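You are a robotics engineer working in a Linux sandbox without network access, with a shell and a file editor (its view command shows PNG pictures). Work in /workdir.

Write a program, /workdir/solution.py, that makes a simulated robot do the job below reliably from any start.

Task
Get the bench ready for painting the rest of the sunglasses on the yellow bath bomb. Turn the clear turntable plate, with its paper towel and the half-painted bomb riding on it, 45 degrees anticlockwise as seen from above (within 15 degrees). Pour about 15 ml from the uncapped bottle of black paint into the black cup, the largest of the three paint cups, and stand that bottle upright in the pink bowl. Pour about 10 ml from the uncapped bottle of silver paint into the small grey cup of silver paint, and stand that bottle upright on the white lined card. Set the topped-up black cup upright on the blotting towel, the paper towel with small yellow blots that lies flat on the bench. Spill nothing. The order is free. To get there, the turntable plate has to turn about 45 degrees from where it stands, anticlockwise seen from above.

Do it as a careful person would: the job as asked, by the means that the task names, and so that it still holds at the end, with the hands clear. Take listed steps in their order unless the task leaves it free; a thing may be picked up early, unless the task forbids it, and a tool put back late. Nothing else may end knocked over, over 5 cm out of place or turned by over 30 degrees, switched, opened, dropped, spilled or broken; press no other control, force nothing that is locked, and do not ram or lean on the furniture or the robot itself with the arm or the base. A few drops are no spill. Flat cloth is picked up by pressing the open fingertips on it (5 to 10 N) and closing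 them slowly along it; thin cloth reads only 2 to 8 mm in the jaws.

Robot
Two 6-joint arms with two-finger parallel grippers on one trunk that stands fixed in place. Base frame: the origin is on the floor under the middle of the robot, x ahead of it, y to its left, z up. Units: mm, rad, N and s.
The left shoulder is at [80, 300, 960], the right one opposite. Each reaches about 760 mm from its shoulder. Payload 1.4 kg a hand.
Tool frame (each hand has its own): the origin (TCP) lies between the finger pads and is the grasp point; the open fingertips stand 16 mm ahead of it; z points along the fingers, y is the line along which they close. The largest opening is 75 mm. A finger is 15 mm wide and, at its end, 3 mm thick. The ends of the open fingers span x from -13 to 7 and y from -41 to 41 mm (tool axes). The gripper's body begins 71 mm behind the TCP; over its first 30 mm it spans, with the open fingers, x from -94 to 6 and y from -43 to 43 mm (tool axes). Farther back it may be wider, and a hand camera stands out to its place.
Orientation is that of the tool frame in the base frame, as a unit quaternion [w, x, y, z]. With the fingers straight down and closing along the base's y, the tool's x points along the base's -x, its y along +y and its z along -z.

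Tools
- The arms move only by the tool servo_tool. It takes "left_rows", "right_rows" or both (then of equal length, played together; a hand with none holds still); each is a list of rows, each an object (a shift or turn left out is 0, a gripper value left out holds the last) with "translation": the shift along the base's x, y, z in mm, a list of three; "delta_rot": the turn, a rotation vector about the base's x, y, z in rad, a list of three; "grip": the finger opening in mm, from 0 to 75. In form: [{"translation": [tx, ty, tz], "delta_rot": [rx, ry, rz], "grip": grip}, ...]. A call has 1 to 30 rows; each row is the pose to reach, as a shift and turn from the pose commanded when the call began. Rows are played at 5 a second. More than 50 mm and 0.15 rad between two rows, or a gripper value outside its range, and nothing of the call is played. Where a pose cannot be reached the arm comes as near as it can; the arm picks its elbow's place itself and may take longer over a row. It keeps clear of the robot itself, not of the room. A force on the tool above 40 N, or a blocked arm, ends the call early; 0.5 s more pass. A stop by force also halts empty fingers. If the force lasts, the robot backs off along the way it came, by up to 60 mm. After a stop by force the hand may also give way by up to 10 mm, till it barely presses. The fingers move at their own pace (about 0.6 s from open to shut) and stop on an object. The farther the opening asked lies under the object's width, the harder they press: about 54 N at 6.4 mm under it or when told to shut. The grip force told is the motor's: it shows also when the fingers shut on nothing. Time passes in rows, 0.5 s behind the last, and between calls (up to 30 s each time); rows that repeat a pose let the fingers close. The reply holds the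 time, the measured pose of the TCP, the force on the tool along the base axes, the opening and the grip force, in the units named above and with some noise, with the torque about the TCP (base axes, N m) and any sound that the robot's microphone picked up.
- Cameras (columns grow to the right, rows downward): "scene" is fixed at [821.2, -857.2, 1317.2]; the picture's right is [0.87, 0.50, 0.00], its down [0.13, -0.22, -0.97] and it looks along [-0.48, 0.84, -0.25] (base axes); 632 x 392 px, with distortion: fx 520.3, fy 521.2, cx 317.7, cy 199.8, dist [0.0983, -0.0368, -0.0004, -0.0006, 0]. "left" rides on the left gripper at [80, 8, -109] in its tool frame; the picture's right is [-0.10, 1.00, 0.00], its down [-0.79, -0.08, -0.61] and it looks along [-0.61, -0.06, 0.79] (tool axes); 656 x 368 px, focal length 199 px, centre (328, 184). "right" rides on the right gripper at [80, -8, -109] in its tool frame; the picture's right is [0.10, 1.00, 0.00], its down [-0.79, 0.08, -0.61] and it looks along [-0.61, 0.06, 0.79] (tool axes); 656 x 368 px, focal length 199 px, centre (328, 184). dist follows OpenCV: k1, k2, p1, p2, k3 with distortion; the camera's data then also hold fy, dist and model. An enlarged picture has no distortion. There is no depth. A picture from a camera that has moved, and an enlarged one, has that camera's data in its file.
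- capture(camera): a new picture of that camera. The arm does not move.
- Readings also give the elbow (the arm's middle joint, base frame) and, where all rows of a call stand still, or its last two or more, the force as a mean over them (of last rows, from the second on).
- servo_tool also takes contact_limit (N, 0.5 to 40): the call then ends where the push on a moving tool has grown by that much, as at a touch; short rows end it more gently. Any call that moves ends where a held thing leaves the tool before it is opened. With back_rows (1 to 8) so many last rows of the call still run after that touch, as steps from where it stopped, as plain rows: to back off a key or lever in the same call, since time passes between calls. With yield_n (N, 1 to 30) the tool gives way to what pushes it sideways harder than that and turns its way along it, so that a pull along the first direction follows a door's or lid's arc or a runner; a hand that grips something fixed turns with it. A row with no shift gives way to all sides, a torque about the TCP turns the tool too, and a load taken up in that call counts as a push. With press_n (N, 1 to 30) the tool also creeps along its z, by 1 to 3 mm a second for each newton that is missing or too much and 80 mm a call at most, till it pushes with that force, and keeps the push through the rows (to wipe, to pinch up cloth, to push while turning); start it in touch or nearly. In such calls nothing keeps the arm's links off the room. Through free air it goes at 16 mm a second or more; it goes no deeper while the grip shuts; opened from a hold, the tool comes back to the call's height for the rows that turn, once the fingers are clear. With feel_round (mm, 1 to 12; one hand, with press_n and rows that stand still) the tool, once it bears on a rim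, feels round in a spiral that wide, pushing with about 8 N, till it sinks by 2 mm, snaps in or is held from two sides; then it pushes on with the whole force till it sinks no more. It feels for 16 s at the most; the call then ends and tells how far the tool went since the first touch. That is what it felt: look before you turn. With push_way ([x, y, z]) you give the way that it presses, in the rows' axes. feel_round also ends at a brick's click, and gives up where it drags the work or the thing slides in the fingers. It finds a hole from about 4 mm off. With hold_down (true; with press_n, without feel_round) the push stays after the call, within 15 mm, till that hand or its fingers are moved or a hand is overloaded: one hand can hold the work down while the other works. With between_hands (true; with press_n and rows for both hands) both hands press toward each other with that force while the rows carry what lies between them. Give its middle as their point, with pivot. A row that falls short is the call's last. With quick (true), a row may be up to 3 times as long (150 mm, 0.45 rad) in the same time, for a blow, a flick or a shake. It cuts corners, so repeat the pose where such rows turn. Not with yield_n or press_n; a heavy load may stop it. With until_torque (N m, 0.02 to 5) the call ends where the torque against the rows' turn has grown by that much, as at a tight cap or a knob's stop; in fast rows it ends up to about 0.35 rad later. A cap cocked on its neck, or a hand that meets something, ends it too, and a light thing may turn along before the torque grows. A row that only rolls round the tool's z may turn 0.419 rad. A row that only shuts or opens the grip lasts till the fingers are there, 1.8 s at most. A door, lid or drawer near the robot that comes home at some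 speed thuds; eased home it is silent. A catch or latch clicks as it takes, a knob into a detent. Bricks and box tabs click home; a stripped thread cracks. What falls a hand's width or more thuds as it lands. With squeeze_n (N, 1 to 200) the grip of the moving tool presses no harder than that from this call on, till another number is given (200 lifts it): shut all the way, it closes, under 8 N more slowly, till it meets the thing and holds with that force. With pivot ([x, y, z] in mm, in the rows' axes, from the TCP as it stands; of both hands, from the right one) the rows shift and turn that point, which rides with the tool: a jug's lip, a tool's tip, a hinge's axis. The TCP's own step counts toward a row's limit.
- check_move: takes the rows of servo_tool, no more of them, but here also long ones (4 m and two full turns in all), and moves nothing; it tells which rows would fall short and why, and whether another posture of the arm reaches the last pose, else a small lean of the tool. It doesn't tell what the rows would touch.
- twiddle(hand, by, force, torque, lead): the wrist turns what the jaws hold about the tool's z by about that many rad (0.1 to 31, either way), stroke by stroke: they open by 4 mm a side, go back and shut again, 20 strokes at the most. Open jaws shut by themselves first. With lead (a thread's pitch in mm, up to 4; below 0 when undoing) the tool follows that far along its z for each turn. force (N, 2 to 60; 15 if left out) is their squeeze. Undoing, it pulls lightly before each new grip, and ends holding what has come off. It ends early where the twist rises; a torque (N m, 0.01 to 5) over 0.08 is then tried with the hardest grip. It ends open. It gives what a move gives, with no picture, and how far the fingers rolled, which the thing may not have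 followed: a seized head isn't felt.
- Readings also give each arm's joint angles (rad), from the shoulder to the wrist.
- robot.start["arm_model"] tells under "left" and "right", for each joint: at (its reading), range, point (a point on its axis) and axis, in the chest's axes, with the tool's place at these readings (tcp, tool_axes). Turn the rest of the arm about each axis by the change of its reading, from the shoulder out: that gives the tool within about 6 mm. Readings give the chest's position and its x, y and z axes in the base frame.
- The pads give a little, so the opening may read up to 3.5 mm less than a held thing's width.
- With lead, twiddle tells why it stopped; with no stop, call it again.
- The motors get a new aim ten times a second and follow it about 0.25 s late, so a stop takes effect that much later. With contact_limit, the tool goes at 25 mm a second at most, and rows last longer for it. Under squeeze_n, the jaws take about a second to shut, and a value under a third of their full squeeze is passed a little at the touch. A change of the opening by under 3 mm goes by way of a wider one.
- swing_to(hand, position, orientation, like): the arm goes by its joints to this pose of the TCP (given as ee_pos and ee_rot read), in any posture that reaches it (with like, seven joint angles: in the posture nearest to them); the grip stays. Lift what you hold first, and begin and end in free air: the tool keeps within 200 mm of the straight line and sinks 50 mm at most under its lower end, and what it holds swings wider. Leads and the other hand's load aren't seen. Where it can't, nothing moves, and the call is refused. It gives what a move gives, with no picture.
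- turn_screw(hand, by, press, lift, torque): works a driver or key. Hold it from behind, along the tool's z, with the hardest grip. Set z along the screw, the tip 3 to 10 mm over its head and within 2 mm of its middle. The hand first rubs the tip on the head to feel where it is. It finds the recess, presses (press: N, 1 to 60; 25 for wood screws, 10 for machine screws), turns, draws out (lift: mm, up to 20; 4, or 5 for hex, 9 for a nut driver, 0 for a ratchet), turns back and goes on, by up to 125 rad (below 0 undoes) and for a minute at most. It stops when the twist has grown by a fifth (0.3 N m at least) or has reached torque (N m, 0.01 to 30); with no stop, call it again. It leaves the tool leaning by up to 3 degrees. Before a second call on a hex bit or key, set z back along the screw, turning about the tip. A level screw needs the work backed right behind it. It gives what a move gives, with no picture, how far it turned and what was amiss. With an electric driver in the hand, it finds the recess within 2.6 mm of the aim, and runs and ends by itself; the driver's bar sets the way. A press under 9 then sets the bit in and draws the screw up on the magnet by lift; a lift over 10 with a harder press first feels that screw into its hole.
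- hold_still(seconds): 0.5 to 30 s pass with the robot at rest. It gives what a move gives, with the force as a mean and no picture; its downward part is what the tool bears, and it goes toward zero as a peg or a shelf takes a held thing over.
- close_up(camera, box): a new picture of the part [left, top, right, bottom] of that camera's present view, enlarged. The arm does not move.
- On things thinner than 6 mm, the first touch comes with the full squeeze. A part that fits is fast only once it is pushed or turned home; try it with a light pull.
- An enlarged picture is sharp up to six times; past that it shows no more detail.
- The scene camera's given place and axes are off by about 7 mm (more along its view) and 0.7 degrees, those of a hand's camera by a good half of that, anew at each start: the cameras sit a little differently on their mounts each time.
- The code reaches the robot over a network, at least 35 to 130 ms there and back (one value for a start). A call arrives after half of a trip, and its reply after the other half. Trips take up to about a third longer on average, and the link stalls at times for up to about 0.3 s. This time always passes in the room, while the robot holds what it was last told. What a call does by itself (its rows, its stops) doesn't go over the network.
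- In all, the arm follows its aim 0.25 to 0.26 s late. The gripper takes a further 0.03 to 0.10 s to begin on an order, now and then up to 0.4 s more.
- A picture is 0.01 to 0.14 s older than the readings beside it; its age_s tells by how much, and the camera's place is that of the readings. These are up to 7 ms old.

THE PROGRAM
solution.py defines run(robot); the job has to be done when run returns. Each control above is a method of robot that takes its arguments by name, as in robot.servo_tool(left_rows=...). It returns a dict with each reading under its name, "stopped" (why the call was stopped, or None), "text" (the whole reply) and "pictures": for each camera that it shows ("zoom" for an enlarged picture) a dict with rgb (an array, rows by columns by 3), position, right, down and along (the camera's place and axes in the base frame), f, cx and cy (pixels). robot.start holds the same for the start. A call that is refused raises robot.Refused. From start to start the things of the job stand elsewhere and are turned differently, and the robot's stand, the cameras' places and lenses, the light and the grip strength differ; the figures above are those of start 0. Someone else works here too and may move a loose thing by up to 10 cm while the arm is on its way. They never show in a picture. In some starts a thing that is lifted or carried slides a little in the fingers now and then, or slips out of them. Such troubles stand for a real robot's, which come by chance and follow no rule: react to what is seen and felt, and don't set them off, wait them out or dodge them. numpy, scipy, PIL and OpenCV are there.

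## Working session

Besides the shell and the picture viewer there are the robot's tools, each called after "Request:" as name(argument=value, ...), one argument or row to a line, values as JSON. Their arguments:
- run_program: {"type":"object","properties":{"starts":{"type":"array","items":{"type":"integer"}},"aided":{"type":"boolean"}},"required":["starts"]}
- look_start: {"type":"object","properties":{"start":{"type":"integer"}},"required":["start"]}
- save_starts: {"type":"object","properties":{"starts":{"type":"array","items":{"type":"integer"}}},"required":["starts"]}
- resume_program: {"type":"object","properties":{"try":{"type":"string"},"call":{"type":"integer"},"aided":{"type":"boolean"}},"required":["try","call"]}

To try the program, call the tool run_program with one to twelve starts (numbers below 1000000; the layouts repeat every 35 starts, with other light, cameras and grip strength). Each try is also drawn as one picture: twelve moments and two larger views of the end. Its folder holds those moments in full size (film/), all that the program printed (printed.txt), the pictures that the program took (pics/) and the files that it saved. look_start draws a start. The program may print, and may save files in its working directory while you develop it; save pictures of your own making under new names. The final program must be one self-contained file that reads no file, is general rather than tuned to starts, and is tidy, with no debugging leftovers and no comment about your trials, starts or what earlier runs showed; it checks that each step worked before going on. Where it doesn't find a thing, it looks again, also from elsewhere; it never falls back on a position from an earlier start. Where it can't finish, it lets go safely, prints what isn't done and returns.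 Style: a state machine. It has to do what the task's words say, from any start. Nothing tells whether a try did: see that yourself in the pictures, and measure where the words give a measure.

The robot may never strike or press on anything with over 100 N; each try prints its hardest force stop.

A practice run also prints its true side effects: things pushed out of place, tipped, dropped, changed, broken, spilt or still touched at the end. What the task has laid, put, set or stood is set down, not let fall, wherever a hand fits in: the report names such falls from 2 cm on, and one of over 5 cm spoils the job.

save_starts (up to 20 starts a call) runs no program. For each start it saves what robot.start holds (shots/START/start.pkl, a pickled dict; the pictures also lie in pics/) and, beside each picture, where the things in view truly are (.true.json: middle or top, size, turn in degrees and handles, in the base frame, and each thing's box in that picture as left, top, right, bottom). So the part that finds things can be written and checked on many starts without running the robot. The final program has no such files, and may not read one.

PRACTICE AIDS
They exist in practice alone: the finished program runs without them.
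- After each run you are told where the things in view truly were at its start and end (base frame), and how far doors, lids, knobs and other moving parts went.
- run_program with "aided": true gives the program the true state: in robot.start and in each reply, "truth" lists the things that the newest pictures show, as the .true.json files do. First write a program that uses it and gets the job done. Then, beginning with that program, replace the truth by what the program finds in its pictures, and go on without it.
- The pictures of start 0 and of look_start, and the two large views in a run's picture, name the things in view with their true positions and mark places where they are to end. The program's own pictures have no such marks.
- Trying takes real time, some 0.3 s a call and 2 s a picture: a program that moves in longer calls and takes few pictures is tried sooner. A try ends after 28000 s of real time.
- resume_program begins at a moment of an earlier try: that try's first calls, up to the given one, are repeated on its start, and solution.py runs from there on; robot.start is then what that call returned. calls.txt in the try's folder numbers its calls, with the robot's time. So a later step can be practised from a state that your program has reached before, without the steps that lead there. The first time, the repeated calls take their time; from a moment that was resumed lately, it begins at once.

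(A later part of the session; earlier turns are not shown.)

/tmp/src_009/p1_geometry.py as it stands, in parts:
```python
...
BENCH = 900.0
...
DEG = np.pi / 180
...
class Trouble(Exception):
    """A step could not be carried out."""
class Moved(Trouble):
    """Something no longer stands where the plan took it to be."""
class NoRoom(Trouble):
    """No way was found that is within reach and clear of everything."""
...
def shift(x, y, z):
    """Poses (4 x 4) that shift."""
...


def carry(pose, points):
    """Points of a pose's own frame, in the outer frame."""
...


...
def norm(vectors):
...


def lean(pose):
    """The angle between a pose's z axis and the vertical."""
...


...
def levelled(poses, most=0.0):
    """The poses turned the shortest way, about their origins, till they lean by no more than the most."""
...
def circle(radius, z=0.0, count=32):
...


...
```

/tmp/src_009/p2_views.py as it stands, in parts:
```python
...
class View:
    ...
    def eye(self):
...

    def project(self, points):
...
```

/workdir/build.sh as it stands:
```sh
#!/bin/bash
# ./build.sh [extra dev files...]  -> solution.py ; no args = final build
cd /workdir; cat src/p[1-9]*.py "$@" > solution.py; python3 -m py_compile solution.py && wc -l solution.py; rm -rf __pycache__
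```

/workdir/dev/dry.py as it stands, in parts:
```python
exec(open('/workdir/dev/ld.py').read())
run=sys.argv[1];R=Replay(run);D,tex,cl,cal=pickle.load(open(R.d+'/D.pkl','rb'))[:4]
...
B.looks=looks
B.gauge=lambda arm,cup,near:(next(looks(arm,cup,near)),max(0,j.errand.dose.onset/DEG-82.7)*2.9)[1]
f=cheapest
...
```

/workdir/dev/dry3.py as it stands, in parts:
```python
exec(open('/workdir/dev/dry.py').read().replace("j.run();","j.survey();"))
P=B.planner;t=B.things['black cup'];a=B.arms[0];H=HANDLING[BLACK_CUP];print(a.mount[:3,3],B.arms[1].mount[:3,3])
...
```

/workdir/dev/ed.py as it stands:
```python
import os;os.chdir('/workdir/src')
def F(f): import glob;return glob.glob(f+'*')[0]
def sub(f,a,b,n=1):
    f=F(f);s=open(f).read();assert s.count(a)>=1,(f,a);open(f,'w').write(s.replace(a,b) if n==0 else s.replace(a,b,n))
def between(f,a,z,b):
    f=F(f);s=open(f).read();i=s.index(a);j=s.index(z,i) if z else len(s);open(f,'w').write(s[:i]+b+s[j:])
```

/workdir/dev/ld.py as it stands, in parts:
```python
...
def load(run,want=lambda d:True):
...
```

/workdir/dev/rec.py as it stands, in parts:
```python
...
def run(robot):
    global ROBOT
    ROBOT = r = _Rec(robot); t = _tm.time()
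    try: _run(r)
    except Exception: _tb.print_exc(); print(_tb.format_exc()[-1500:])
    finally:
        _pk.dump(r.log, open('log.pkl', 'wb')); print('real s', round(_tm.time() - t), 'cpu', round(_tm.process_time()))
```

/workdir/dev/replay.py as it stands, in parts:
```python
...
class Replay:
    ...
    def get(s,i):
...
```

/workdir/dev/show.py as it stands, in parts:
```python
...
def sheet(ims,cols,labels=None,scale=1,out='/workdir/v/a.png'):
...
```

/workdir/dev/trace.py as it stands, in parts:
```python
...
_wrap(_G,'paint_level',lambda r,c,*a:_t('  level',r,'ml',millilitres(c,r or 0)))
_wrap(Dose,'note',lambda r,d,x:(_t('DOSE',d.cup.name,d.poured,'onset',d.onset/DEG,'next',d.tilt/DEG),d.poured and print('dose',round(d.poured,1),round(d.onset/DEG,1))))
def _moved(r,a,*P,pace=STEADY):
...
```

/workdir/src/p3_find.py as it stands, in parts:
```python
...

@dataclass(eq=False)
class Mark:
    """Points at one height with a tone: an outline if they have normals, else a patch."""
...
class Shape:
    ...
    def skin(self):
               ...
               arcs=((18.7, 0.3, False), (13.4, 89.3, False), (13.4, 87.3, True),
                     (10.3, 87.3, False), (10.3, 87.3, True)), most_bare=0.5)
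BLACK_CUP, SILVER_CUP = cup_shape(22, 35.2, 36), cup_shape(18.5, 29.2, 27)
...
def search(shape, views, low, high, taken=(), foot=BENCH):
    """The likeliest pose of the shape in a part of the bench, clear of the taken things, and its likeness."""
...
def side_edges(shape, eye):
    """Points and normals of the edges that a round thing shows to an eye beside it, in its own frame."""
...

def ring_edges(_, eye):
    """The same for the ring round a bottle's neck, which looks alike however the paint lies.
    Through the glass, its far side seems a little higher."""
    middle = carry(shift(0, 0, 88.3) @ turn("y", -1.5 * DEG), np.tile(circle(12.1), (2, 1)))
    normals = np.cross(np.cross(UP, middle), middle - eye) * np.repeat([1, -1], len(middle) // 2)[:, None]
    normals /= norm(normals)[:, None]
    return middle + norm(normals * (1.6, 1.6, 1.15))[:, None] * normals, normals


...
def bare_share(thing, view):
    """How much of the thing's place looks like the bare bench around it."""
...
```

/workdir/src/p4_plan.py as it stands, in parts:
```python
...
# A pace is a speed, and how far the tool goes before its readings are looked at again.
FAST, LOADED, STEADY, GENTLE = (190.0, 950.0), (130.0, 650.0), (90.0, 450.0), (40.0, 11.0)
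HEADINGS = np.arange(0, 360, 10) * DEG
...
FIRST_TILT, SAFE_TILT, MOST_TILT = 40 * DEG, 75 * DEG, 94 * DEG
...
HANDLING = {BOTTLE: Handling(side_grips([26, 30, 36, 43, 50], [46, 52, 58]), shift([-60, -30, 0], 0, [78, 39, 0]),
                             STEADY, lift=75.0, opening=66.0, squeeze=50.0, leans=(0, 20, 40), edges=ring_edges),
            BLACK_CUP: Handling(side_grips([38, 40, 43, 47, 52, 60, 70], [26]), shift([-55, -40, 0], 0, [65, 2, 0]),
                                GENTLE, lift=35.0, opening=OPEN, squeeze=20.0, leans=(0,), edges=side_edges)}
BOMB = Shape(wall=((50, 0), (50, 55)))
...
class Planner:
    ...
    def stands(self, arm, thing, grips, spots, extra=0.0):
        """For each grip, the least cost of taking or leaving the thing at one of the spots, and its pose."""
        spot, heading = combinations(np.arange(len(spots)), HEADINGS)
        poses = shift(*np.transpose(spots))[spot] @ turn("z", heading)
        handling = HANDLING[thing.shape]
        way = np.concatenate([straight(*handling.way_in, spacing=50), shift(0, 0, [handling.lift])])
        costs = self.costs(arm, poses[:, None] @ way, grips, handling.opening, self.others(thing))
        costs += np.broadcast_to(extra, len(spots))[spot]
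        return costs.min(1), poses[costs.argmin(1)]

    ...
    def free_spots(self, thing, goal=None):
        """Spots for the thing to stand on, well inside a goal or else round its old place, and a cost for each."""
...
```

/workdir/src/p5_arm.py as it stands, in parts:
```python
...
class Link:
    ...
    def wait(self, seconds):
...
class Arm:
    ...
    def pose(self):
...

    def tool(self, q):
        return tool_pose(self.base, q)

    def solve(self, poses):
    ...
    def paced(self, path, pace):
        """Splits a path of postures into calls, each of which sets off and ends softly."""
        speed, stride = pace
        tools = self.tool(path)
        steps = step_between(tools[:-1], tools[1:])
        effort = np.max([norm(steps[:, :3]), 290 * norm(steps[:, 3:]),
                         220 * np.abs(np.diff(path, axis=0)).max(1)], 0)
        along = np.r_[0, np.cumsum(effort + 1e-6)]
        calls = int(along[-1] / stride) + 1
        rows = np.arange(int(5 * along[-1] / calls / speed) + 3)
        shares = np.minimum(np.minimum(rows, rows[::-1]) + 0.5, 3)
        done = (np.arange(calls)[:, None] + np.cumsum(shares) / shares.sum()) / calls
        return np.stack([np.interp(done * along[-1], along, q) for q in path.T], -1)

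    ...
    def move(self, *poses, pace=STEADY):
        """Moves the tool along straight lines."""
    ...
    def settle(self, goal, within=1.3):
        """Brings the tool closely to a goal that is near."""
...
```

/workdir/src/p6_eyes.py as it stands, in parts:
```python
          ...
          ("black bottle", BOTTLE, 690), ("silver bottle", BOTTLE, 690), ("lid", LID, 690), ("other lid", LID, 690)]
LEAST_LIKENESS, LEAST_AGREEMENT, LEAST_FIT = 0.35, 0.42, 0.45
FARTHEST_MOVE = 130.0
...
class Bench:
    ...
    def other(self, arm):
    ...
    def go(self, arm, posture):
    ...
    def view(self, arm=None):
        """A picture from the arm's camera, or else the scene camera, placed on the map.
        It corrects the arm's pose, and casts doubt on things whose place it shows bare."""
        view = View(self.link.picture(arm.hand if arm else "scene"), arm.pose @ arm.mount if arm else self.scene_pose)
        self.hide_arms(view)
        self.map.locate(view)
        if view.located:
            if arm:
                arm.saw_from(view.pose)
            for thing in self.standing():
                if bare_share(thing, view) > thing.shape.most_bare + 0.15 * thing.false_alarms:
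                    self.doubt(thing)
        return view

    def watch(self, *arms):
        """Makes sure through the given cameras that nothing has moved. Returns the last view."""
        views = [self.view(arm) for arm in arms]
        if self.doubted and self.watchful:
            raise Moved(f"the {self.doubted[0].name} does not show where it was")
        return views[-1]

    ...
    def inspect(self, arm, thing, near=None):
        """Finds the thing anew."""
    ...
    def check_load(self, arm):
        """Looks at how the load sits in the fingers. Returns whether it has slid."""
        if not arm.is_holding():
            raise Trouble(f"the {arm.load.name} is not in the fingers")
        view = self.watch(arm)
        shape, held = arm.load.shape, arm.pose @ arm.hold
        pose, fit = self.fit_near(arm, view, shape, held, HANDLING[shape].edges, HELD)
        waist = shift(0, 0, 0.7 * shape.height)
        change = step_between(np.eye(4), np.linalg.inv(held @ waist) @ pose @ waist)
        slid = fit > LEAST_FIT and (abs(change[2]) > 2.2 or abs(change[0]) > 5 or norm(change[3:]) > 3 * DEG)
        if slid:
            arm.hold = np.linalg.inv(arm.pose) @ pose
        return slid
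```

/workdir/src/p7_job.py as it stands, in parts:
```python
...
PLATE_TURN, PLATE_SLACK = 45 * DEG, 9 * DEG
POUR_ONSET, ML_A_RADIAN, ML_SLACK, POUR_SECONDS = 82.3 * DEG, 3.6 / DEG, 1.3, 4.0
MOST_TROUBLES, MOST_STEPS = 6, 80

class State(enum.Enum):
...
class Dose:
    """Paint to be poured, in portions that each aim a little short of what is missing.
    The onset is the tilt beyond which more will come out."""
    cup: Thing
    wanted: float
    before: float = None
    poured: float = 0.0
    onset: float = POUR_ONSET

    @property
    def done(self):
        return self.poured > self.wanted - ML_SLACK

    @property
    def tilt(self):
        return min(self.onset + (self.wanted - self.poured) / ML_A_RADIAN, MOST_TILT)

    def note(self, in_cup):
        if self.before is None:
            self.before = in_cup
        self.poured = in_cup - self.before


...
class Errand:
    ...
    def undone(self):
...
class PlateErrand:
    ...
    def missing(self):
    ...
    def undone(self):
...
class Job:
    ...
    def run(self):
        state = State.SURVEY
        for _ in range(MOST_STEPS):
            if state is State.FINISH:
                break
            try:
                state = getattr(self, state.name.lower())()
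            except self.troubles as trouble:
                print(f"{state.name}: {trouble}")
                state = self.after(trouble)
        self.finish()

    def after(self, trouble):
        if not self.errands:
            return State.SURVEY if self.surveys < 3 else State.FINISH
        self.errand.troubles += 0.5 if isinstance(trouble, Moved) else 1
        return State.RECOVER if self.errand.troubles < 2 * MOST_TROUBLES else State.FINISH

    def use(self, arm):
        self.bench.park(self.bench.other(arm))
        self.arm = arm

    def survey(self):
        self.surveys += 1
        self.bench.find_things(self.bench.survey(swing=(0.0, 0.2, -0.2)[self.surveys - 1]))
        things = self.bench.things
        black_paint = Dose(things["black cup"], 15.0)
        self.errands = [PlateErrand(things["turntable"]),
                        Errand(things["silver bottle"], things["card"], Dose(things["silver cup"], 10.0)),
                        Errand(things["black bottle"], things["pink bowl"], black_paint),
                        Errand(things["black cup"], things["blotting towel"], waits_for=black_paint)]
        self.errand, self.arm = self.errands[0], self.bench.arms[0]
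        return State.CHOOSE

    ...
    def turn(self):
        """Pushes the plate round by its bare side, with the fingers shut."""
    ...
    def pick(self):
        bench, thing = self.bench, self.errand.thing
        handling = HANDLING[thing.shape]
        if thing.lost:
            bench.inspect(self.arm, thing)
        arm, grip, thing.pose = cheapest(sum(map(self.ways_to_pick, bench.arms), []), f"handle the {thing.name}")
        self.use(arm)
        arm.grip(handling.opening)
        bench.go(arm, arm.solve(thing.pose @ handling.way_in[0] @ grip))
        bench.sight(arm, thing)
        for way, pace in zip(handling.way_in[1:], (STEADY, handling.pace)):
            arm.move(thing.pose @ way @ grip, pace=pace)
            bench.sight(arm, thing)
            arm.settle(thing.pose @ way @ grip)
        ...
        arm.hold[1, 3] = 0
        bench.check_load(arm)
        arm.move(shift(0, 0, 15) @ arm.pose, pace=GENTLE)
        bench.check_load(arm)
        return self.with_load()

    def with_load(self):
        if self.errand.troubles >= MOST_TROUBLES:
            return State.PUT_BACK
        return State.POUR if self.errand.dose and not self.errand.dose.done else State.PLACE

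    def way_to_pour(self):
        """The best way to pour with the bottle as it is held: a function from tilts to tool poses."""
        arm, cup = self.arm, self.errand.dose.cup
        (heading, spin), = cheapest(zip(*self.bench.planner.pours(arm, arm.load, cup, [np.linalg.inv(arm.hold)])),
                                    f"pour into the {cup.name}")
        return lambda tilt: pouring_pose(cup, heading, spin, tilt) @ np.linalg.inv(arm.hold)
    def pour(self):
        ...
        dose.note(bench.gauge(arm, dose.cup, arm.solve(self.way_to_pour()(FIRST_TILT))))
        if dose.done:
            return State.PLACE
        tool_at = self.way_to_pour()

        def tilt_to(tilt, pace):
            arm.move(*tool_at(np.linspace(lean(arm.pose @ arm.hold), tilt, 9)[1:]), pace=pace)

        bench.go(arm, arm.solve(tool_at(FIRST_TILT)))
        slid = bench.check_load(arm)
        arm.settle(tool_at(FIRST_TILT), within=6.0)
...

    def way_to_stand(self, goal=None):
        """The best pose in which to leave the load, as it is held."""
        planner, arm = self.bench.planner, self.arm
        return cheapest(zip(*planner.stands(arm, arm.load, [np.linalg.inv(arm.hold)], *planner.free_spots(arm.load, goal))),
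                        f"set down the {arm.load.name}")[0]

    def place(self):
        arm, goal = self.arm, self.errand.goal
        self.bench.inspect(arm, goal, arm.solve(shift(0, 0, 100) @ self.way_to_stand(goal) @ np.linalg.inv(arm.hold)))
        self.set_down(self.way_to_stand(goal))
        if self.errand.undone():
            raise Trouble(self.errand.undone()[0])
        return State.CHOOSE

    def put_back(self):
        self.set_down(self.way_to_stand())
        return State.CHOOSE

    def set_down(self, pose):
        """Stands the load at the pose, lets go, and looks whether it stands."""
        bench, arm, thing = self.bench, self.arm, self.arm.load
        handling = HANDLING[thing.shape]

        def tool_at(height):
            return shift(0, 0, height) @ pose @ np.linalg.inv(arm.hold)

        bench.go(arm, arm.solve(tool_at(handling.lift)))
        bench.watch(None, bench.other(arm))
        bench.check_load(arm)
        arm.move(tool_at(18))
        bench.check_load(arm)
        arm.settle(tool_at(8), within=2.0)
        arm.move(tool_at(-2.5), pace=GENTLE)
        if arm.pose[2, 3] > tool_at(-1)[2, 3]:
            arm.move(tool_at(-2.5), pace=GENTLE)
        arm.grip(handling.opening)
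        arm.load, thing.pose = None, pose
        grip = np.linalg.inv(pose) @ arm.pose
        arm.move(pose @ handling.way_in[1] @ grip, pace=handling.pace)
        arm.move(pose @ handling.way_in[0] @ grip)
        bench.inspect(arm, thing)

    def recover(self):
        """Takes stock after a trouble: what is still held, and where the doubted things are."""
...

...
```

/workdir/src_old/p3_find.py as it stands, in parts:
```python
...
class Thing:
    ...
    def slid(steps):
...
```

```bash
cd /workdir; cp -r src /tmp/src_010; grep -E "==|!!|DOSE|level None" runs/010_start21/trace.txt | cut -c1-110 | sed 's/does not show where it was//' | awk '{$2="";print}' | tr '\n' '|'; echo; for r in runs/010_*; do echo $r; grep -B3 '!! Moved' $r/trace.txt | grep -o "^[0-9]* \|view [a-zA-Z]*\|{.*}" | tr '\n' ' ' | sed "s/'//g; s/[0-9]*  view [a-zA-Z]* \([0-9]\)/\1/g" | cut -c1-900; echo; done
```

```text
0  == SURVEY None|33  == CHOOSE turntable|36  == TURN turntable|62  == CHOOSE turntable|66  == PICK silver bottle|69  !! Moved('the silver bottle ')|69  == RECOVER silver bottle|73  == CHOOSE silver bottle|77  == PICK silver bottle|87  !! Moved('the lid ')|87  == RECOVER silver bottle|92  == CHOOSE silver bottle|96  == PICK silver bottle|118  == POUR silver bottle|121  DOSE silver cup 0.00 onset 82.30 next 85.08|138  == POUR silver bottle|141  DOSE silver cup 5.81 onset 84.87 next 86.03|158  == POUR silver bottle|161  DOSE silver cup 10.00 onset 86.03 next 86.03|161  == PLACE silver bottle|183  == CHOOSE silver bottle|187  == PICK black bottle|209  == POUR black bottle|212  DOSE black cup 0.00 onset 82.30 next 86.47|229  == POUR black bottle|232  DOSE black cup 11.34 onset 86.48 next 87.50|250  == POUR black bottle|253  DOSE black cup 12.43 onset 87.25 next 87.96|272  == POUR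 black bottle|275  DOSE black cup 13.32 onset 86.08 next 86.55|292  == POUR black bottle|295  DOSE black cup 12.87 onset 86.35 next 86.94|312  == POUR black bottle|315  DOSE black cup 12.65 onset 86.60 next 87.25|332  == POUR black bottle|335  DOSE black cup 13.54 onset 87.08 next 87.48|353  == POUR black bottle|356  DOSE black cup 12.87 onset 87.62 next 88.21|374  == POUR black bottle|377  DOSE black cup 12.65 onset 87.84 next 88.49|395  == POUR black bottle|398  DOSE black cup 12.87 onset 88.41 next 89.00|416  == POUR black bottle|419  DOSE black cup 12.65 onset 88.81 next 89.46|
runs/010_start0
67  view left {silver bottle: 0.21} 68  93  94  view right {blotting towel: 0.16} 95  view right {blotting towel: 0.24} 95  

runs/010_start1
68  69  70  view right {silver cup: 0.55, silver bottle: 0.21} 70  266  267  268  view right {pink bowl: 0.74} 268  

runs/010_start10
86  87  view right {blotting towel: 0.25} 88  view right {blotting towel: 0.25} 88  162  163  164  view left {lid: 0.53} 164  187  188  view left {turntable: 0.19, blotting towel: 0.41} 189  view left {turntable: 0.14} 189  216  217  218  view left {silver bottle: 0.52} 218  275  276  277  view left {pink bowl: 0.11, silver cup: 0.43, silver bottle: 0.28} 277  289  290  291  view left {pink bowl: 0.11, silver cup: 0.43} 291  303  304  305  view left {pink bowl: 0.11, silver cup: 0.14, silver bottle: 0.52, lid: 0.71} 305  317  318  319  view left {turntable: 0.11, silver cup: 0.38, silver bottle: 0.83} 319  355  359  360  view left {turntable: 0.26, card: 0.33, lid: 0.71} 360  

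runs/010_start21
67  68  69  view left {silver bottle: 0.55, lid: 0.12} 69  85  86  87  view left {silver bottle: 0.41, lid: 0.71} 87  

runs/010_start4
241  245  246  view left {lid: 0.53} 246  274  275  view left {lid: 0.71} 276  view left {lid: 0.71} 276  

runs/010_start8
42  43  view left {blotting towel: 0.24} 43  
```

```bash
cd /workdir; OMP_NUM_THREADS=1 python3 dev/po.py 010_start21 | awk '$5>80{printf "%s:%s/%s ",$1,$5,$8}'; echo; for r in runs/010_*; do echo $r; python3 - $r <<'E'
import sys,re,numpy as np
for l in open(sys.argv[1]+'/trace.txt'):
    if 'edges held' in l:
        a=[float(x) for x in re.search(r'\[(.*?)\]',l).group(1).split()];f=float(l.split()[-1])
        if abs(a[2])>1.6 or abs(a[4])>1.8 or f<.55 or abs(a[0])>4: print('%s:%.0f,%.1f,%.1f(%.2f)'%(l.split()[0],a[0],a[2],a[4],f),end=' ')
    if '== PICK' in l: print('['+l.split(None,4)[-1].strip()+']',end=' ')
print()
E
done; OMP_NUM_THREADS=1 python3 dev/sl.py 010_start21 | cut -c1-700
```

```text
137:84.88/85 157:86.04/86 228:86.19/86 249:86.95/87 271:88.97/86 291:89.58/86 311:89.83/86 331:90.31/86 352:90.86/87 373:91.07/85 394:91.65/85 415:92.04/86 
runs/010_start0
[silver bottle] [black bottle] [black cup] 300:4,-0.9,1.8(0.84) 
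runs/010_start1
[silver bottle] [silver bottle] 102:-0,-14.2,-0.8(0.81) 114:-2,-0.8,-0.3(0.48) 134:19,4.2,-11.6(0.44) [black bottle] [black cup] 331:4,-0.8,1.7(0.90) 334:4,-0.7,1.4(0.90) 
runs/010_start10
[silver bottle] [black bottle] [black bottle] [black cup] [black cup] 388:5,-0.6,0.2(0.81) 392:4,-0.4,0.4(0.83) 400:4,-0.6,1.2(0.87) 
runs/010_start21
[silver bottle] [silver bottle] [silver bottle] 169:7,0.8,-5.2(0.88) [black bottle] 256:2,-0.3,-2.5(0.95) 261:2,-0.8,-3.5(0.68) 303:2,-0.2,-2.2(0.60) 364:1,0.0,-2.2(0.53) 380:0,-0.0,-1.9(0.69) 385:0,0.0,-1.8(0.54) 401:-1,-0.6,-2.1(0.69) 406:-2,-0.5,-1.9(0.55) 427:-0,-0.1,-1.7(0.54) 
runs/010_start4
[silver bottle] [black bottle] [black cup] [black cup] 
runs/010_start8
[silver bottle] [black bottle] 222:-6,-0.4,1.6(0.66) 243:-6,-0.5,1.4(0.66) [black cup] 307:4,-0.3,0.3(0.89) 318:4,-0.4,0.7(0.88) 

 010_start21
  silver bottle: 112:0,0,0 113:0,0,0 117:0,0,0 120:3,1,0 123:2,2,0 128:3,4,0 137:2,4,0 140:3,2,0 143:2,2,0 148:3,4,0 157:2,4,0 160:2,2,-2 163:0,0,-6 168:-2,0,4 171:-3,0,-4 
  black bottle: 203:0,0,0 204:0,0,0 208:-1,1,0 211:0,2,0 214:-1,1,0 219:-2,3,0 228:-3,3,0 231:-1,2,0 234:-1,2,0 239:-3,3,0 249:-3,3,0 252:-1,0,-2 255:-2,1,-2 260:-3,2,-3 271:-4,1,-3 274:-5,-2,-4 277:-5,-3,-4 282:-4,-3,-4 291:-5,-3,-4 294:-4,-2,-4 297:-6,-2,-3 302:-5,-3,-4 311:-4,-3,-4 314:-5,-2,-5 317:-5,-2,-4 322:-6,-3,-4 331:-5,-3,-4 334:-5,-2,-4 337:-6,-3,-4 342:-5,-3,-4 352:-5,-3,-4 355:-6,-2,-7 358:-6,-2,-6 363:-6,-3,-6 373:-6,-3,-6 376:-6,-3,-7 379:-7,-2,-6 384:-6,-3,-7 394:-6,-3,-7 397:-6,-3,-6 400:-7,-2,-6 405:-6,-3,-6 415:-7,-3,-6 418:-7,-2,-6 421:-8,-3,-6 426:-7,-2,-6 
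```

```bash
cd /workdir; for r in runs/010_*; do grep "grip 0.00" $r/trace.txt | awk '$6>10{printf "w%s f%s z%s; ",$6,$8,$10}'; echo; done; cat > dev/fa.py <<'E'
exec(open('/workdir/dev/ld.py').read())
ims=[];lab=[]
for a in sys.argv[1:]:
    run,c,n=a.split(':')
    for v in load(run,lambda d:d['call']==int(c)):
        if n=='-': ims.append(cv2.resize(v.rgb[:,144:512],(240,240)));lab.append(a[9:]);continue
        t=v.W[n.replace('_',' ')];px=v.project(carry(t.pose,t.shape.body));sk=v.project(carry(t.pose,t.shape.skin()));c0=np.clip(px.mean(0),30,v.size-30);s=max(240/max(np.ptp(sk,axis=0).max()*2.,50),.7)
        M=np.array([[s,0,120-c0[0]*s],[0,s,120-c0[1]*s]]);im=cv2.warpAffine(v.rgb,M,(240,240))
        for p in px*s+M[:,2]: cv2.circle(im,tuple(p.round().astype(int).tolist()),1,(255,0,0),-1)
        ims.append(im);lab.append(a[9:])
sheet(ims,6,lab,1.0)
E
OMP_NUM_THREADS=1 python3 dev/fa.py 010_start1:{70:silver_cup,268:pink_bowl,134:-} 010_start10:{188:blotting_towel,277:silver_cup,319:silver_bottle,360:lid,360:card} 010_start4:275:lid 010_start21:69:silver_bottle 010_start0:300:- 010_start10:388:-
```

```text
w36.20 f54.30 z951.72; w36.20 f53.50 z953.13; w36.00 f53.70 z959.40; w61.20 f15.70 z926.25; 
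w36.20 f54.20 z956.96; w36.00 f53.90 z956.01; w35.20 f51.20 z979.32; w60.80 f15.30 z928.22; 
w36.40 f44.80 z957.78; w36.40 f45.40 z956.17; w36.40 f43.90 z957.50; w36.40 f43.80 z957.84; w36.40 f44.30 z1003.70; w36.40 f44.10 z980.98; w36.40 f43.80 z982.51; w36.40 f43.80 z983.78; w36.40 f43.60 z981.21; w60.80 f16.50 z926.72; 
w36.20 f46.20 z954.84; w35.90 f45.60 z958.67; 
w36.50 f45.80 z958.80; w35.80 f45.10 z957.90; w60.20 f16.10 z923.58; w60.00 f16.20 z923.54; 
w35.60 f54.20 z959.52; w36.00 f54.30 z956.15; w60.00 f15.50 z926.37; 
```

View /workdir/v/a.png

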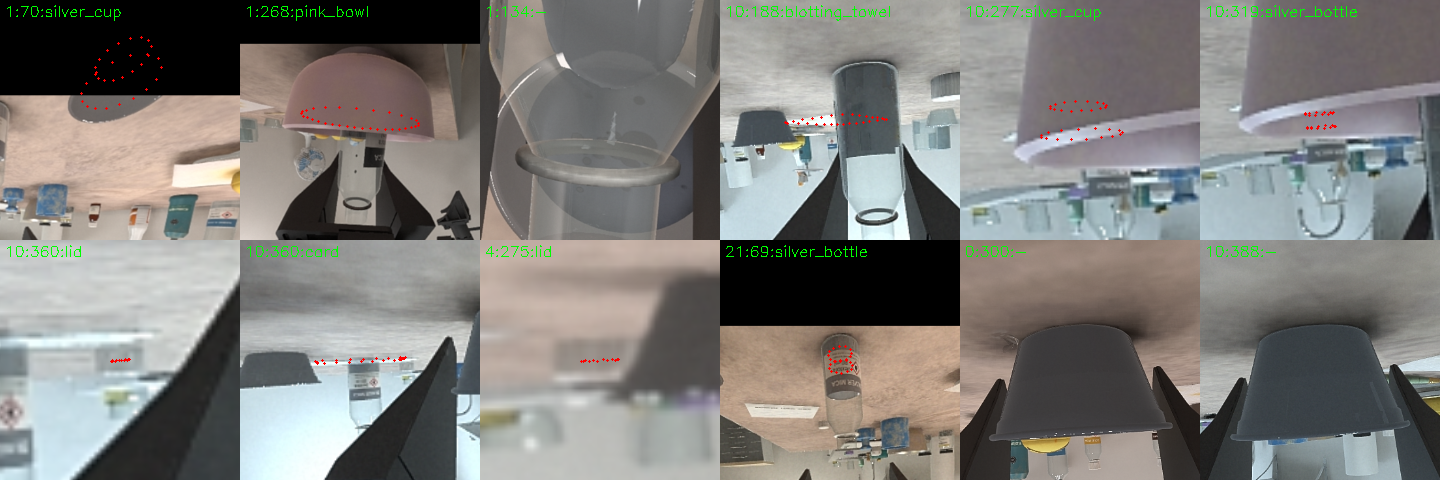

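```bash
cd /workdir; cat > dev/po2.py <<'E'
exec(open('/workdir/dev/ld.py').read())
import re
TN={'black bottle':'black paint bottle','silver bottle':'silver paint bottle'}
for rd in sorted(sum((glob.glob('runs/'+a) for a in sys.argv[2:]),[])):
    L=pickle.load(open(f'{rd}/log.pkl','rb'));P=pickle.load(open(f'{rd}/D.pkl','rb'));M=P[4];T=open(rd+'/trace.txt').read().split('\n')
    E=[(m[0],'%.1f/%s'%(lean(m[2]@m[3])/DEG,{t['name']:t for t in L[m[0]][2].get('truth') or []}.get(TN[m[4]],{}).get('tilt',''))) for m in M if m[4] and m[4]==sys.argv[1]+' bottle' and lean(m[2]@m[3])>80*DEG]
    E+=[(d['call'],'v%.1f'%(lean(d['tool']@d['hold'])/DEG)) for d in P[0] if d['load']==sys.argv[1]+' bottle' and lean(d['tool']@d['hold'])>80*DEG]
    C={d['call']:lean(d['tool']@d['hold'])/DEG for d in P[0] if d['load']==sys.argv[1]+' bottle'}
    E+=[(int(l.split()[0]),'=> %s |'%l.split()[5]) for l in T if 'DOSE '+sys.argv[1] in l]
    E+=[(int(l.split()[0]),'(%s)'%re.search(r'\[(.*?)\]',l).group(1).split()[4]) for l in T if 'edges held' in l and int(l.split()[0]) in C]
    print(rd[9:],' '.join(e for _,e in sorted(E)))
E
OMP_NUM_THREADS=1 python3 dev/po2.py silver '010_*'
```

```text
start0 => 0.00 | (-0.7) (-0.4) 81.4/81 83.0/83 85.1/85 v85.1 => 6.06 | (-1.) (-0.9) 80.3/80 81.8/82 84.4/84 85.8/86 v85.8 => 9.41 | (-0.4) (-0.4)
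start1 (-0.) (-0.8) => 0.00 | (0.3) (-0.3) 81.2/82 83.0/84 85.1/86 v85.1 => 7.89 | (0.5) (-11.6) 82.1/83 83.8/85 85.4/86 v85.5 => 11.22 | (-0.) (-0.2)
start10 => 0.00 | (-0.6) (-0.6) 81.1/81 83.5/84 84.9/85 v84.9 => 8.46 | (-0.6) (-0.3) 80.2/80 81.4/81 83.5/84 85.2/85 v85.1 => 9.60 | (-0.3) (-0.4)
start21 (-0.2) (-0.7) => 0.00 | (-0.) (-0.5) 81.5/81 83.2/83 84.9/85 v84.9 => 5.81 | (-0.5) (-0.3) 81.9/82 84.1/84 86.1/86 v86.0 => 10.00 | (-5.2) (-1.1)
start4 (-0.2) (-0.2) => 0.00 | (-0.1) (-0.2) 81.0/81 83.3/84 85.1/85 v85.0 => 10.13 | (-0.1) (-0.1)
start8 (-0.7) (-0.9) => 0.00 | (-0.6) (-1.2) 80.8/80 83.0/82 85.2/84 v85.1 => 4.45 | (-0.7) (-0.8) 80.4/80 82.6/82 84.6/84 86.5/86 v86.5 => 11.22 | (-1.) (-0.3)
```

```bash
cd /workdir; sed -n '/PICK black cup/,$p' runs/010_start1/trace.txt | grep -v "went\|search\|view None" | sed 's/  */ /g; s/ sag.*//; s/view right True \[[^]]*\]//' | cut -d' ' -f1,3- | cut -c1-100 | head -48; for r in runs/010_*; do  sed -n '/PICK black cup/,$p' $r/trace.txt | grep edges | sed 's/\[ */[/' | awk '{printf "%s%s ",substr($4,1,1),$5}'; echo; done
```

```text
298 == PICK black cup
299 grip 75.00 w 75.00 f 0.10 z 1113.50
301  
302 edges stand [-1.7 0.5 1.2 0.4 -0.4 0. ] 0.80
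303 move 90.00 [ 1.4 0.9 -0.9 0.2 0.2 -0.1]
304  
305 edges stand [ 1.1 0.1 0.6 0.4 -0.3 0. ] 0.94
306 move 40.00 [ 1.7 -1. 2.1 -0.2 -0.5 0.1]
307 move 40.00 [-1.7 -0.2 -1.8 0.1 0.1 -0. ]
308 move 40.00 [-1.2 0.4 -0.6 0.1 0.2 0.1]
308 settle [ 4.5 2.1 -0.9 0.2 0.1 0.2] -> [-1.2 0.4 -0.6 0.1 0.2 0.1]
312 move 40.00 [-0.1 1.5 0.4 0.3 0. 0.1]
313  
314 edges stand [ 0.1 -0.1 0.5 -0.3 -0.7 -0. ] 0.91
315 move 40.00 [-0.3 0. 0.6 0.1 -0.1 0.1]
315 settle [ 0.5 1.2 0.6 0.4 -0. 0. ] -> [-0.3 0. 0.6 0.1 -0.1 0.1]
316 grip 0.00 w 60.80 f 15.30 z 928.22
317  held [ 463.2 -360.5 920.4] 0.41 TRUE [473.0, -348.0, 918.0] 0 w 60.80
318  held [ 460.8 -361.8 918. ] 0.03 TRUE [473.0, -348.0, 918.0] 0 w 60.80
319 edges held [ 3.7 0.4 -0.2 0. 0.3 -0. ] 0.84
321 move 40.00 [ 0.5 -0.9 1. -0. -0.1 -0.1]
322  held [ 460.6 -361.4 931.6] 0.08 TRUE [473.0, -348.0, 932.0] 0 w 60.50
323 edges held [ 3.7 0.4 -0.4 -0. 1.1 0. ] 0.89
323 == PLACE black cup
325  held [ 582.2 -431.5 1054.2] 0.49 TRUE [596.0, -415.0, 1054.0] 0 w 60.20
326 refine [ 710. -269.1] -1.50 0.85
326 INSPECTED blotting towel [ 710. -269.1 900. ] -1.50 TRUE [719.0, -251.0, 900.0] None
329 view left True [-0. 0.1 -0.1 -0. -0. -0. ] 
330  held [ 694.2 -264. 947.3] 1.27 TRUE [703.0, -246.0, 947.0] 1 w 60.20
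331 edges held [ 4.1 0.4 -0.8 -0. 1.7 0. ] 0.90
332 move 90.00 [ 0.4 1.1 3.2 0.1 -0.6 0. ]
333  held [ 696.1 -269.2 934.3] 0.64 TRUE [705.0, -251.0, 934.0] 0 w 60.20
334 edges held [ 4.2 0.4 -0.7 -0. 1.4 0. ] 0.90
336 move 40.00 [ 0. 0.4 1.7 0.1 -0. -0. ]
336 settle [ 0.8 0.4 -7.2 0.1 -0.6 -0. ] -> [ 0. 0.4 1.7 0.1 -0. -0. ]
337 move 40.00 [-1.9 0.2 -3.1 0. 0.7 -0. ]
338 move 40.00 [ 1.8 0.5 -2.4 0.1 -0.1 -0. ]
339 grip 75.00 w 75.00 f 0.10 z 930.48
347 move 40.00 [-0.7 -0. -0.5 0.1 0.3 -0.1]
348 move 90.00 [ 1.9 -1. 0.5 -0.2 0.4 0.1]
350  
351 refine [ 696.6 -270. ] 0.00 0.75
351 INSPECTED black cup [ 696.6 -270. 901. ] 0.00 TRUE [705.0, -252.0, 919.0] 0
351 == CHOOSE black cup
354 view left True [-0.1 -0.1 -0.1 -0. -0. 0. ] 
355  
355 == FINISH black cup
s[-0.8 s[0.5 s[0.4 h[4.3 h[-0. h[0.1 h[0.7 
s[-1.7 s[1.1 s[0.1 h[3.7 h[3.7 h[4.1 h[4.2 
s[-0.5 s[0. s[-0.2 s[0.4 s[0. h[4.8 h[4.3 h[4.5 h[-0.1 

s[-1. s[1.5 s[-1.6 s[0.8 s[-0.2 h[3.3 h[3.1 
s[-0.3 s[0.8 s[-0. h[3.1 h[4.2 h[4. h[4.1 
```

```bash
cd /workdir; python3 - <<'E'
exec(open('dev/ed.py').read())
sub('p3','turn("y", -1.5 * DEG)','turn("y", -2 * DEG)')
sub('p3','def ring_edges','''def low_edges(shape, eye):
    """The same, without the edges that the fingers lie against."""
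    points, normals = side_edges(shape, eye)
    clear = np.abs(points[:, 1]) < 0.8 * shape.radius
    return points[clear], normals[clear]


def ring_edges''')
sub('p3','(10.3, 87.3, True)), most_bare=0.5)','(10.3, 87.3, True)), most_bare=0.6)')
sub('p4','edges=side_edges','edges=low_edges')
sub('p4','(40.0, 11.0)','(60.0, 11.0)')
sub('p4','''        costs += np.broadcast_to(extra''','''        costs += grips[:, 2, 3:] / 12 + np.broadcast_to(extra''')
sub('p5','/ calls / speed) + 3)','/ calls / speed) + 4)')
sub('p5','''    def tool(self, q):''','''    def holds_well(self):
        """Whether the fingers are still near where the load is meant to be gripped."""
        return norm((HANDLING[self.load.shape].grips - np.linalg.inv(self.hold))[:, :3, 3]).min() < 9

    def tool(self, q):''')
sub('p6','LEAST_FIT = 0.35, 0.42, 0.45','LEAST_FIT, GOOD_FIT = 0.35, 0.42, 0.5, 0.7')
sub('p6','''                if bare_share(thing, view) >''','''                from_above = view.eye[2] - BENCH > max(120, 0.25 * norm(view.eye - thing.place))
                if from_above and bare_share(thing, view) >''')
sub('p6','''        """Looks at how the load sits in the fingers. Returns whether it has slid."""''','''        """Looks at how the load sits in the fingers. If it has slid far, the plan no longer holds."""''')
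between('p6','        slid = fit > LEAST_FIT',None,'''        slide = np.abs(change / [3, 3, 1.5, 3 * DEG, DEG, DEG]).max()
        if fit > LEAST_FIT and slide > (1 if fit > GOOD_FIT else 2):
            arm.hold = np.linalg.inv(arm.pose) @ pose
            if slide > 3:
                raise Moved(f"the {arm.load.name} has slid in the fingers")


''')
between('p7','POUR_ONSET, ML_A','MOST_TROUBLES','''POUR_ONSET, ML_A_RADIAN, MOST_MORE_TILT = 81.9 * DEG, 3.4 / DEG, 1.4 * DEG
ML_SLACK, POUR_SECONDS = 1.3, 4.0
''')
between('p7','''    """Paint to be poured,''','''@dataclass(eq=False)
class Errand''','''    """Paint to be poured, in portions that each aim a little short of what is missing."""
    cup: Thing
    wanted: float
    before: float = None
    poured: float = 0.0
    last_tilt: float = 0.0

    @property
    def done(self):
        return self.poured > self.wanted - ML_SLACK

    @property
    def next_tilt(self):
        more = (self.wanted - self.poured) / ML_A_RADIAN
        return self.last_tilt + min(more, MOST_MORE_TILT) if self.last_tilt else POUR_ONSET + more

    def note(self, in_cup):
        if not self.last_tilt:
            self.before = in_cup
        self.poured = in_cup - self.before


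''')
between('p7','        slid = bench.check_load(arm)','    def way_to_stand','''        bench.check_load(arm)
        arm.settle(tool_at(FIRST_TILT), within=6.0)
        try:
            tilt_to(SAFE_TILT, STEADY)
            bench.watch(None, bench.other(arm))
            bench.check_load(arm)
            dose.last_tilt = dose.next_tilt
            tilt_to(dose.last_tilt, GENTLE)
            bench.link.wait(POUR_SECONDS)
            dose.last_tilt = lean(arm.pose @ arm.hold)
        finally:
            tilt_to(FIRST_TILT, STEADY)
        return State.POUR

''')
sub('p7','''        if dose.done:
            return State.PLACE
''','''        if dose.done:
            return State.PLACE
        if dose.next_tilt > MOST_TILT:
            raise Trouble(f"too little paint comes out of the {arm.load.name}")
''')
sub('p7','state = self.after(trouble)','state = self.after(trouble, state)')
between('p7','    def after(','    def use(','''    def after(self, trouble, state):
        if state is State.SURVEY:
            return State.SURVEY if self.surveys < len(SURVEY_SWINGS) else State.FINISH
        self.errand.troubles += 0.4 if isinstance(trouble, Moved) else 1
        if self.errand.troubles > 2 * MOST_TROUBLES:
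            return State.FINISH
        cramped = isinstance(trouble, NoRoom) and self.arm.load and state in (State.POUR, State.PLACE)
        return State.PUT_BACK if cramped else State.RECOVER

''')
sub('p7','swing=(0.0, 0.2, -0.2)[self.surveys - 1]','SURVEY_SWINGS[self.surveys - 1]')
sub('p7','MOST_TROUBLES, MOST_STEPS','SURVEY_SWINGS = (0.0, 0.2, -0.2)\nMOST_TROUBLES, MOST_STEPS')
sub('p7','if self.errand.troubles >= MOST_TROUBLES:\n            return State.PUT_BACK','if self.errand.troubles >= MOST_TROUBLES or not self.arm.holds_well():\n            return State.PUT_BACK')
between('p7','    def way_to_stand','    def recover','''    def way_to_stand(self, goal=None):
        """The best pose in which to let go of the load: upright, or if there is no room for that, nearly."""
        planner, arm, thing = self.bench.planner, self.arm, self.arm.load
        for tips in np.array([[0, 0], [4, -4], [8, -8]]) * DEG:
            tipped = shift(0, 0, thing.shape.wall[0][0] * tips[0]) @ turn("y", np.unique(tips))
            costs, poses = planner.stands(arm, thing, tipped @ np.linalg.inv(arm.hold), *planner.free_spots(thing, goal))
            if np.isfinite(costs).any():
                return (poses @ tipped)[costs.argmin()]
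        raise NoRoom(f"there is no room to set down the {thing.name}")

    def place(self):
        arm, goal = self.arm, self.errand.goal
        self.bench.inspect(arm, goal, arm.solve(shift(0, 0, 100) @ self.way_to_stand(goal) @ np.linalg.inv(arm.hold)))
        self.set_down(self.way_to_stand(goal))
        if self.errand.undone():
            raise Trouble(self.errand.undone()[0])
        return State.CHOOSE

    def put_back(self):
        self.set_down(self.way_to_stand())
        return State.CHOOSE

    def set_down(self, pose):
        """Stands the load at the pose, lets go, and looks whether it stands."""
        bench, arm, thing = self.bench, self.arm, self.arm.load
        handling = HANDLING[thing.shape]

        def tool_at(height):
            return shift(0, 0, height) @ pose @ np.linalg.inv(arm.hold)

        bench.go(arm, arm.solve(tool_at(handling.lift)))
        bench.watch(None, bench.other(arm))
        bench.check_load(arm)
        arm.move(tool_at(18))
        bench.check_load(arm)
        arm.settle(tool_at(8), within=2.0)
        for _ in range(2):
            if arm.pose[2, 3] > tool_at(-1)[2, 3]:
                arm.move(tool_at(-2.5), pace=GENTLE)
        arm.grip(handling.opening)
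        arm.load = None
        thing.pose = shift(0, 0, -thing.shape.wall[0][0] * lean(pose)) @ levelled(pose)
        grip = np.linalg.inv(thing.pose) @ arm.pose
        arm.move(thing.pose @ handling.way_in[1] @ grip, pace=handling.pace)
        arm.move(thing.pose @ handling.way_in[0] @ grip)
        bench.inspect(arm, thing)

''')
import os;os.chdir('/workdir')
s=open('dev/trace.py').read().replace("'onset',d.onset/DEG,'next',d.tilt/DEG","'at',d.last_tilt/DEG,'next',d.next_tilt/DEG").replace("print('dose',round(d.poured,1),round(d.onset/DEG,1))","print('dose',round(d.poured,1),round(d.last_tilt/DEG,1),end='; ')");open('dev/trace.py','w').write(s)
s=open('dev/rec.py').read().replace('> 2100','> 4200').replace("_tb.print_exc(); print(_tb.format_exc()[-1500:])","open('tb.txt','w').write(_tb.format_exc()); print(_tb.format_exc()[-200:])");open('dev/rec.py','w').write(s)
s=open('dev/dry.py').read().replace('dose.onset','dose.last_tilt');open('dev/dry.py','w').write(s)
E
OMP_NUM_THREADS=1 python3 dev/dry.py 009_start10 2>&1 | tail -2 | cut -c1-90,500-; OMP_NUM_THREADS=1 python3 dev/h4.py held 010_start{1,10} | grep -v "black bottle"
```

```text
push the plate 1.9 ['left'] [[0.64, -0.64, -0.44], [-0.76, -0.6, -0.23]]; handle the silvehe black cup 9.9 ['left'] ; The bench is ready for painting.
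[130, 260.59999999999997]

 010_start1 
  silver bottle: 98:-1,-0,-1(92) 102:-1,-14,-0(81) 109:-2,-14,-0(78) 114T:-1,-14,-0(46) 129:-2,-14,0(75) 134T:-2,-14,-1(44) 154:2,-13,1(84) 157:1,-13,0(81) 
  black cup: 319:2,1,-1(87) 323:2,1,-1(93) 331:2,0,-1(95) 334:3,0,-1(96) 
 010_start10 
  silver bottle: 98:-1,-0,0(88) 103T:-1,0,-0(70) 118:-2,-0,0(87) 123T:-1,0,-0(65) 143:-1,-0,-0(91) 146:-2,-0,0(91) 
  black cup: 388:2,0,-1(88) 392:1,1,-1(90) 400:2,1,-1(92) 403:2,1,-1(94) 
```

```bash
cd /workdir; ./build.sh dev/trace.py dev/rec.py
```

```text
1845 solution.py
```

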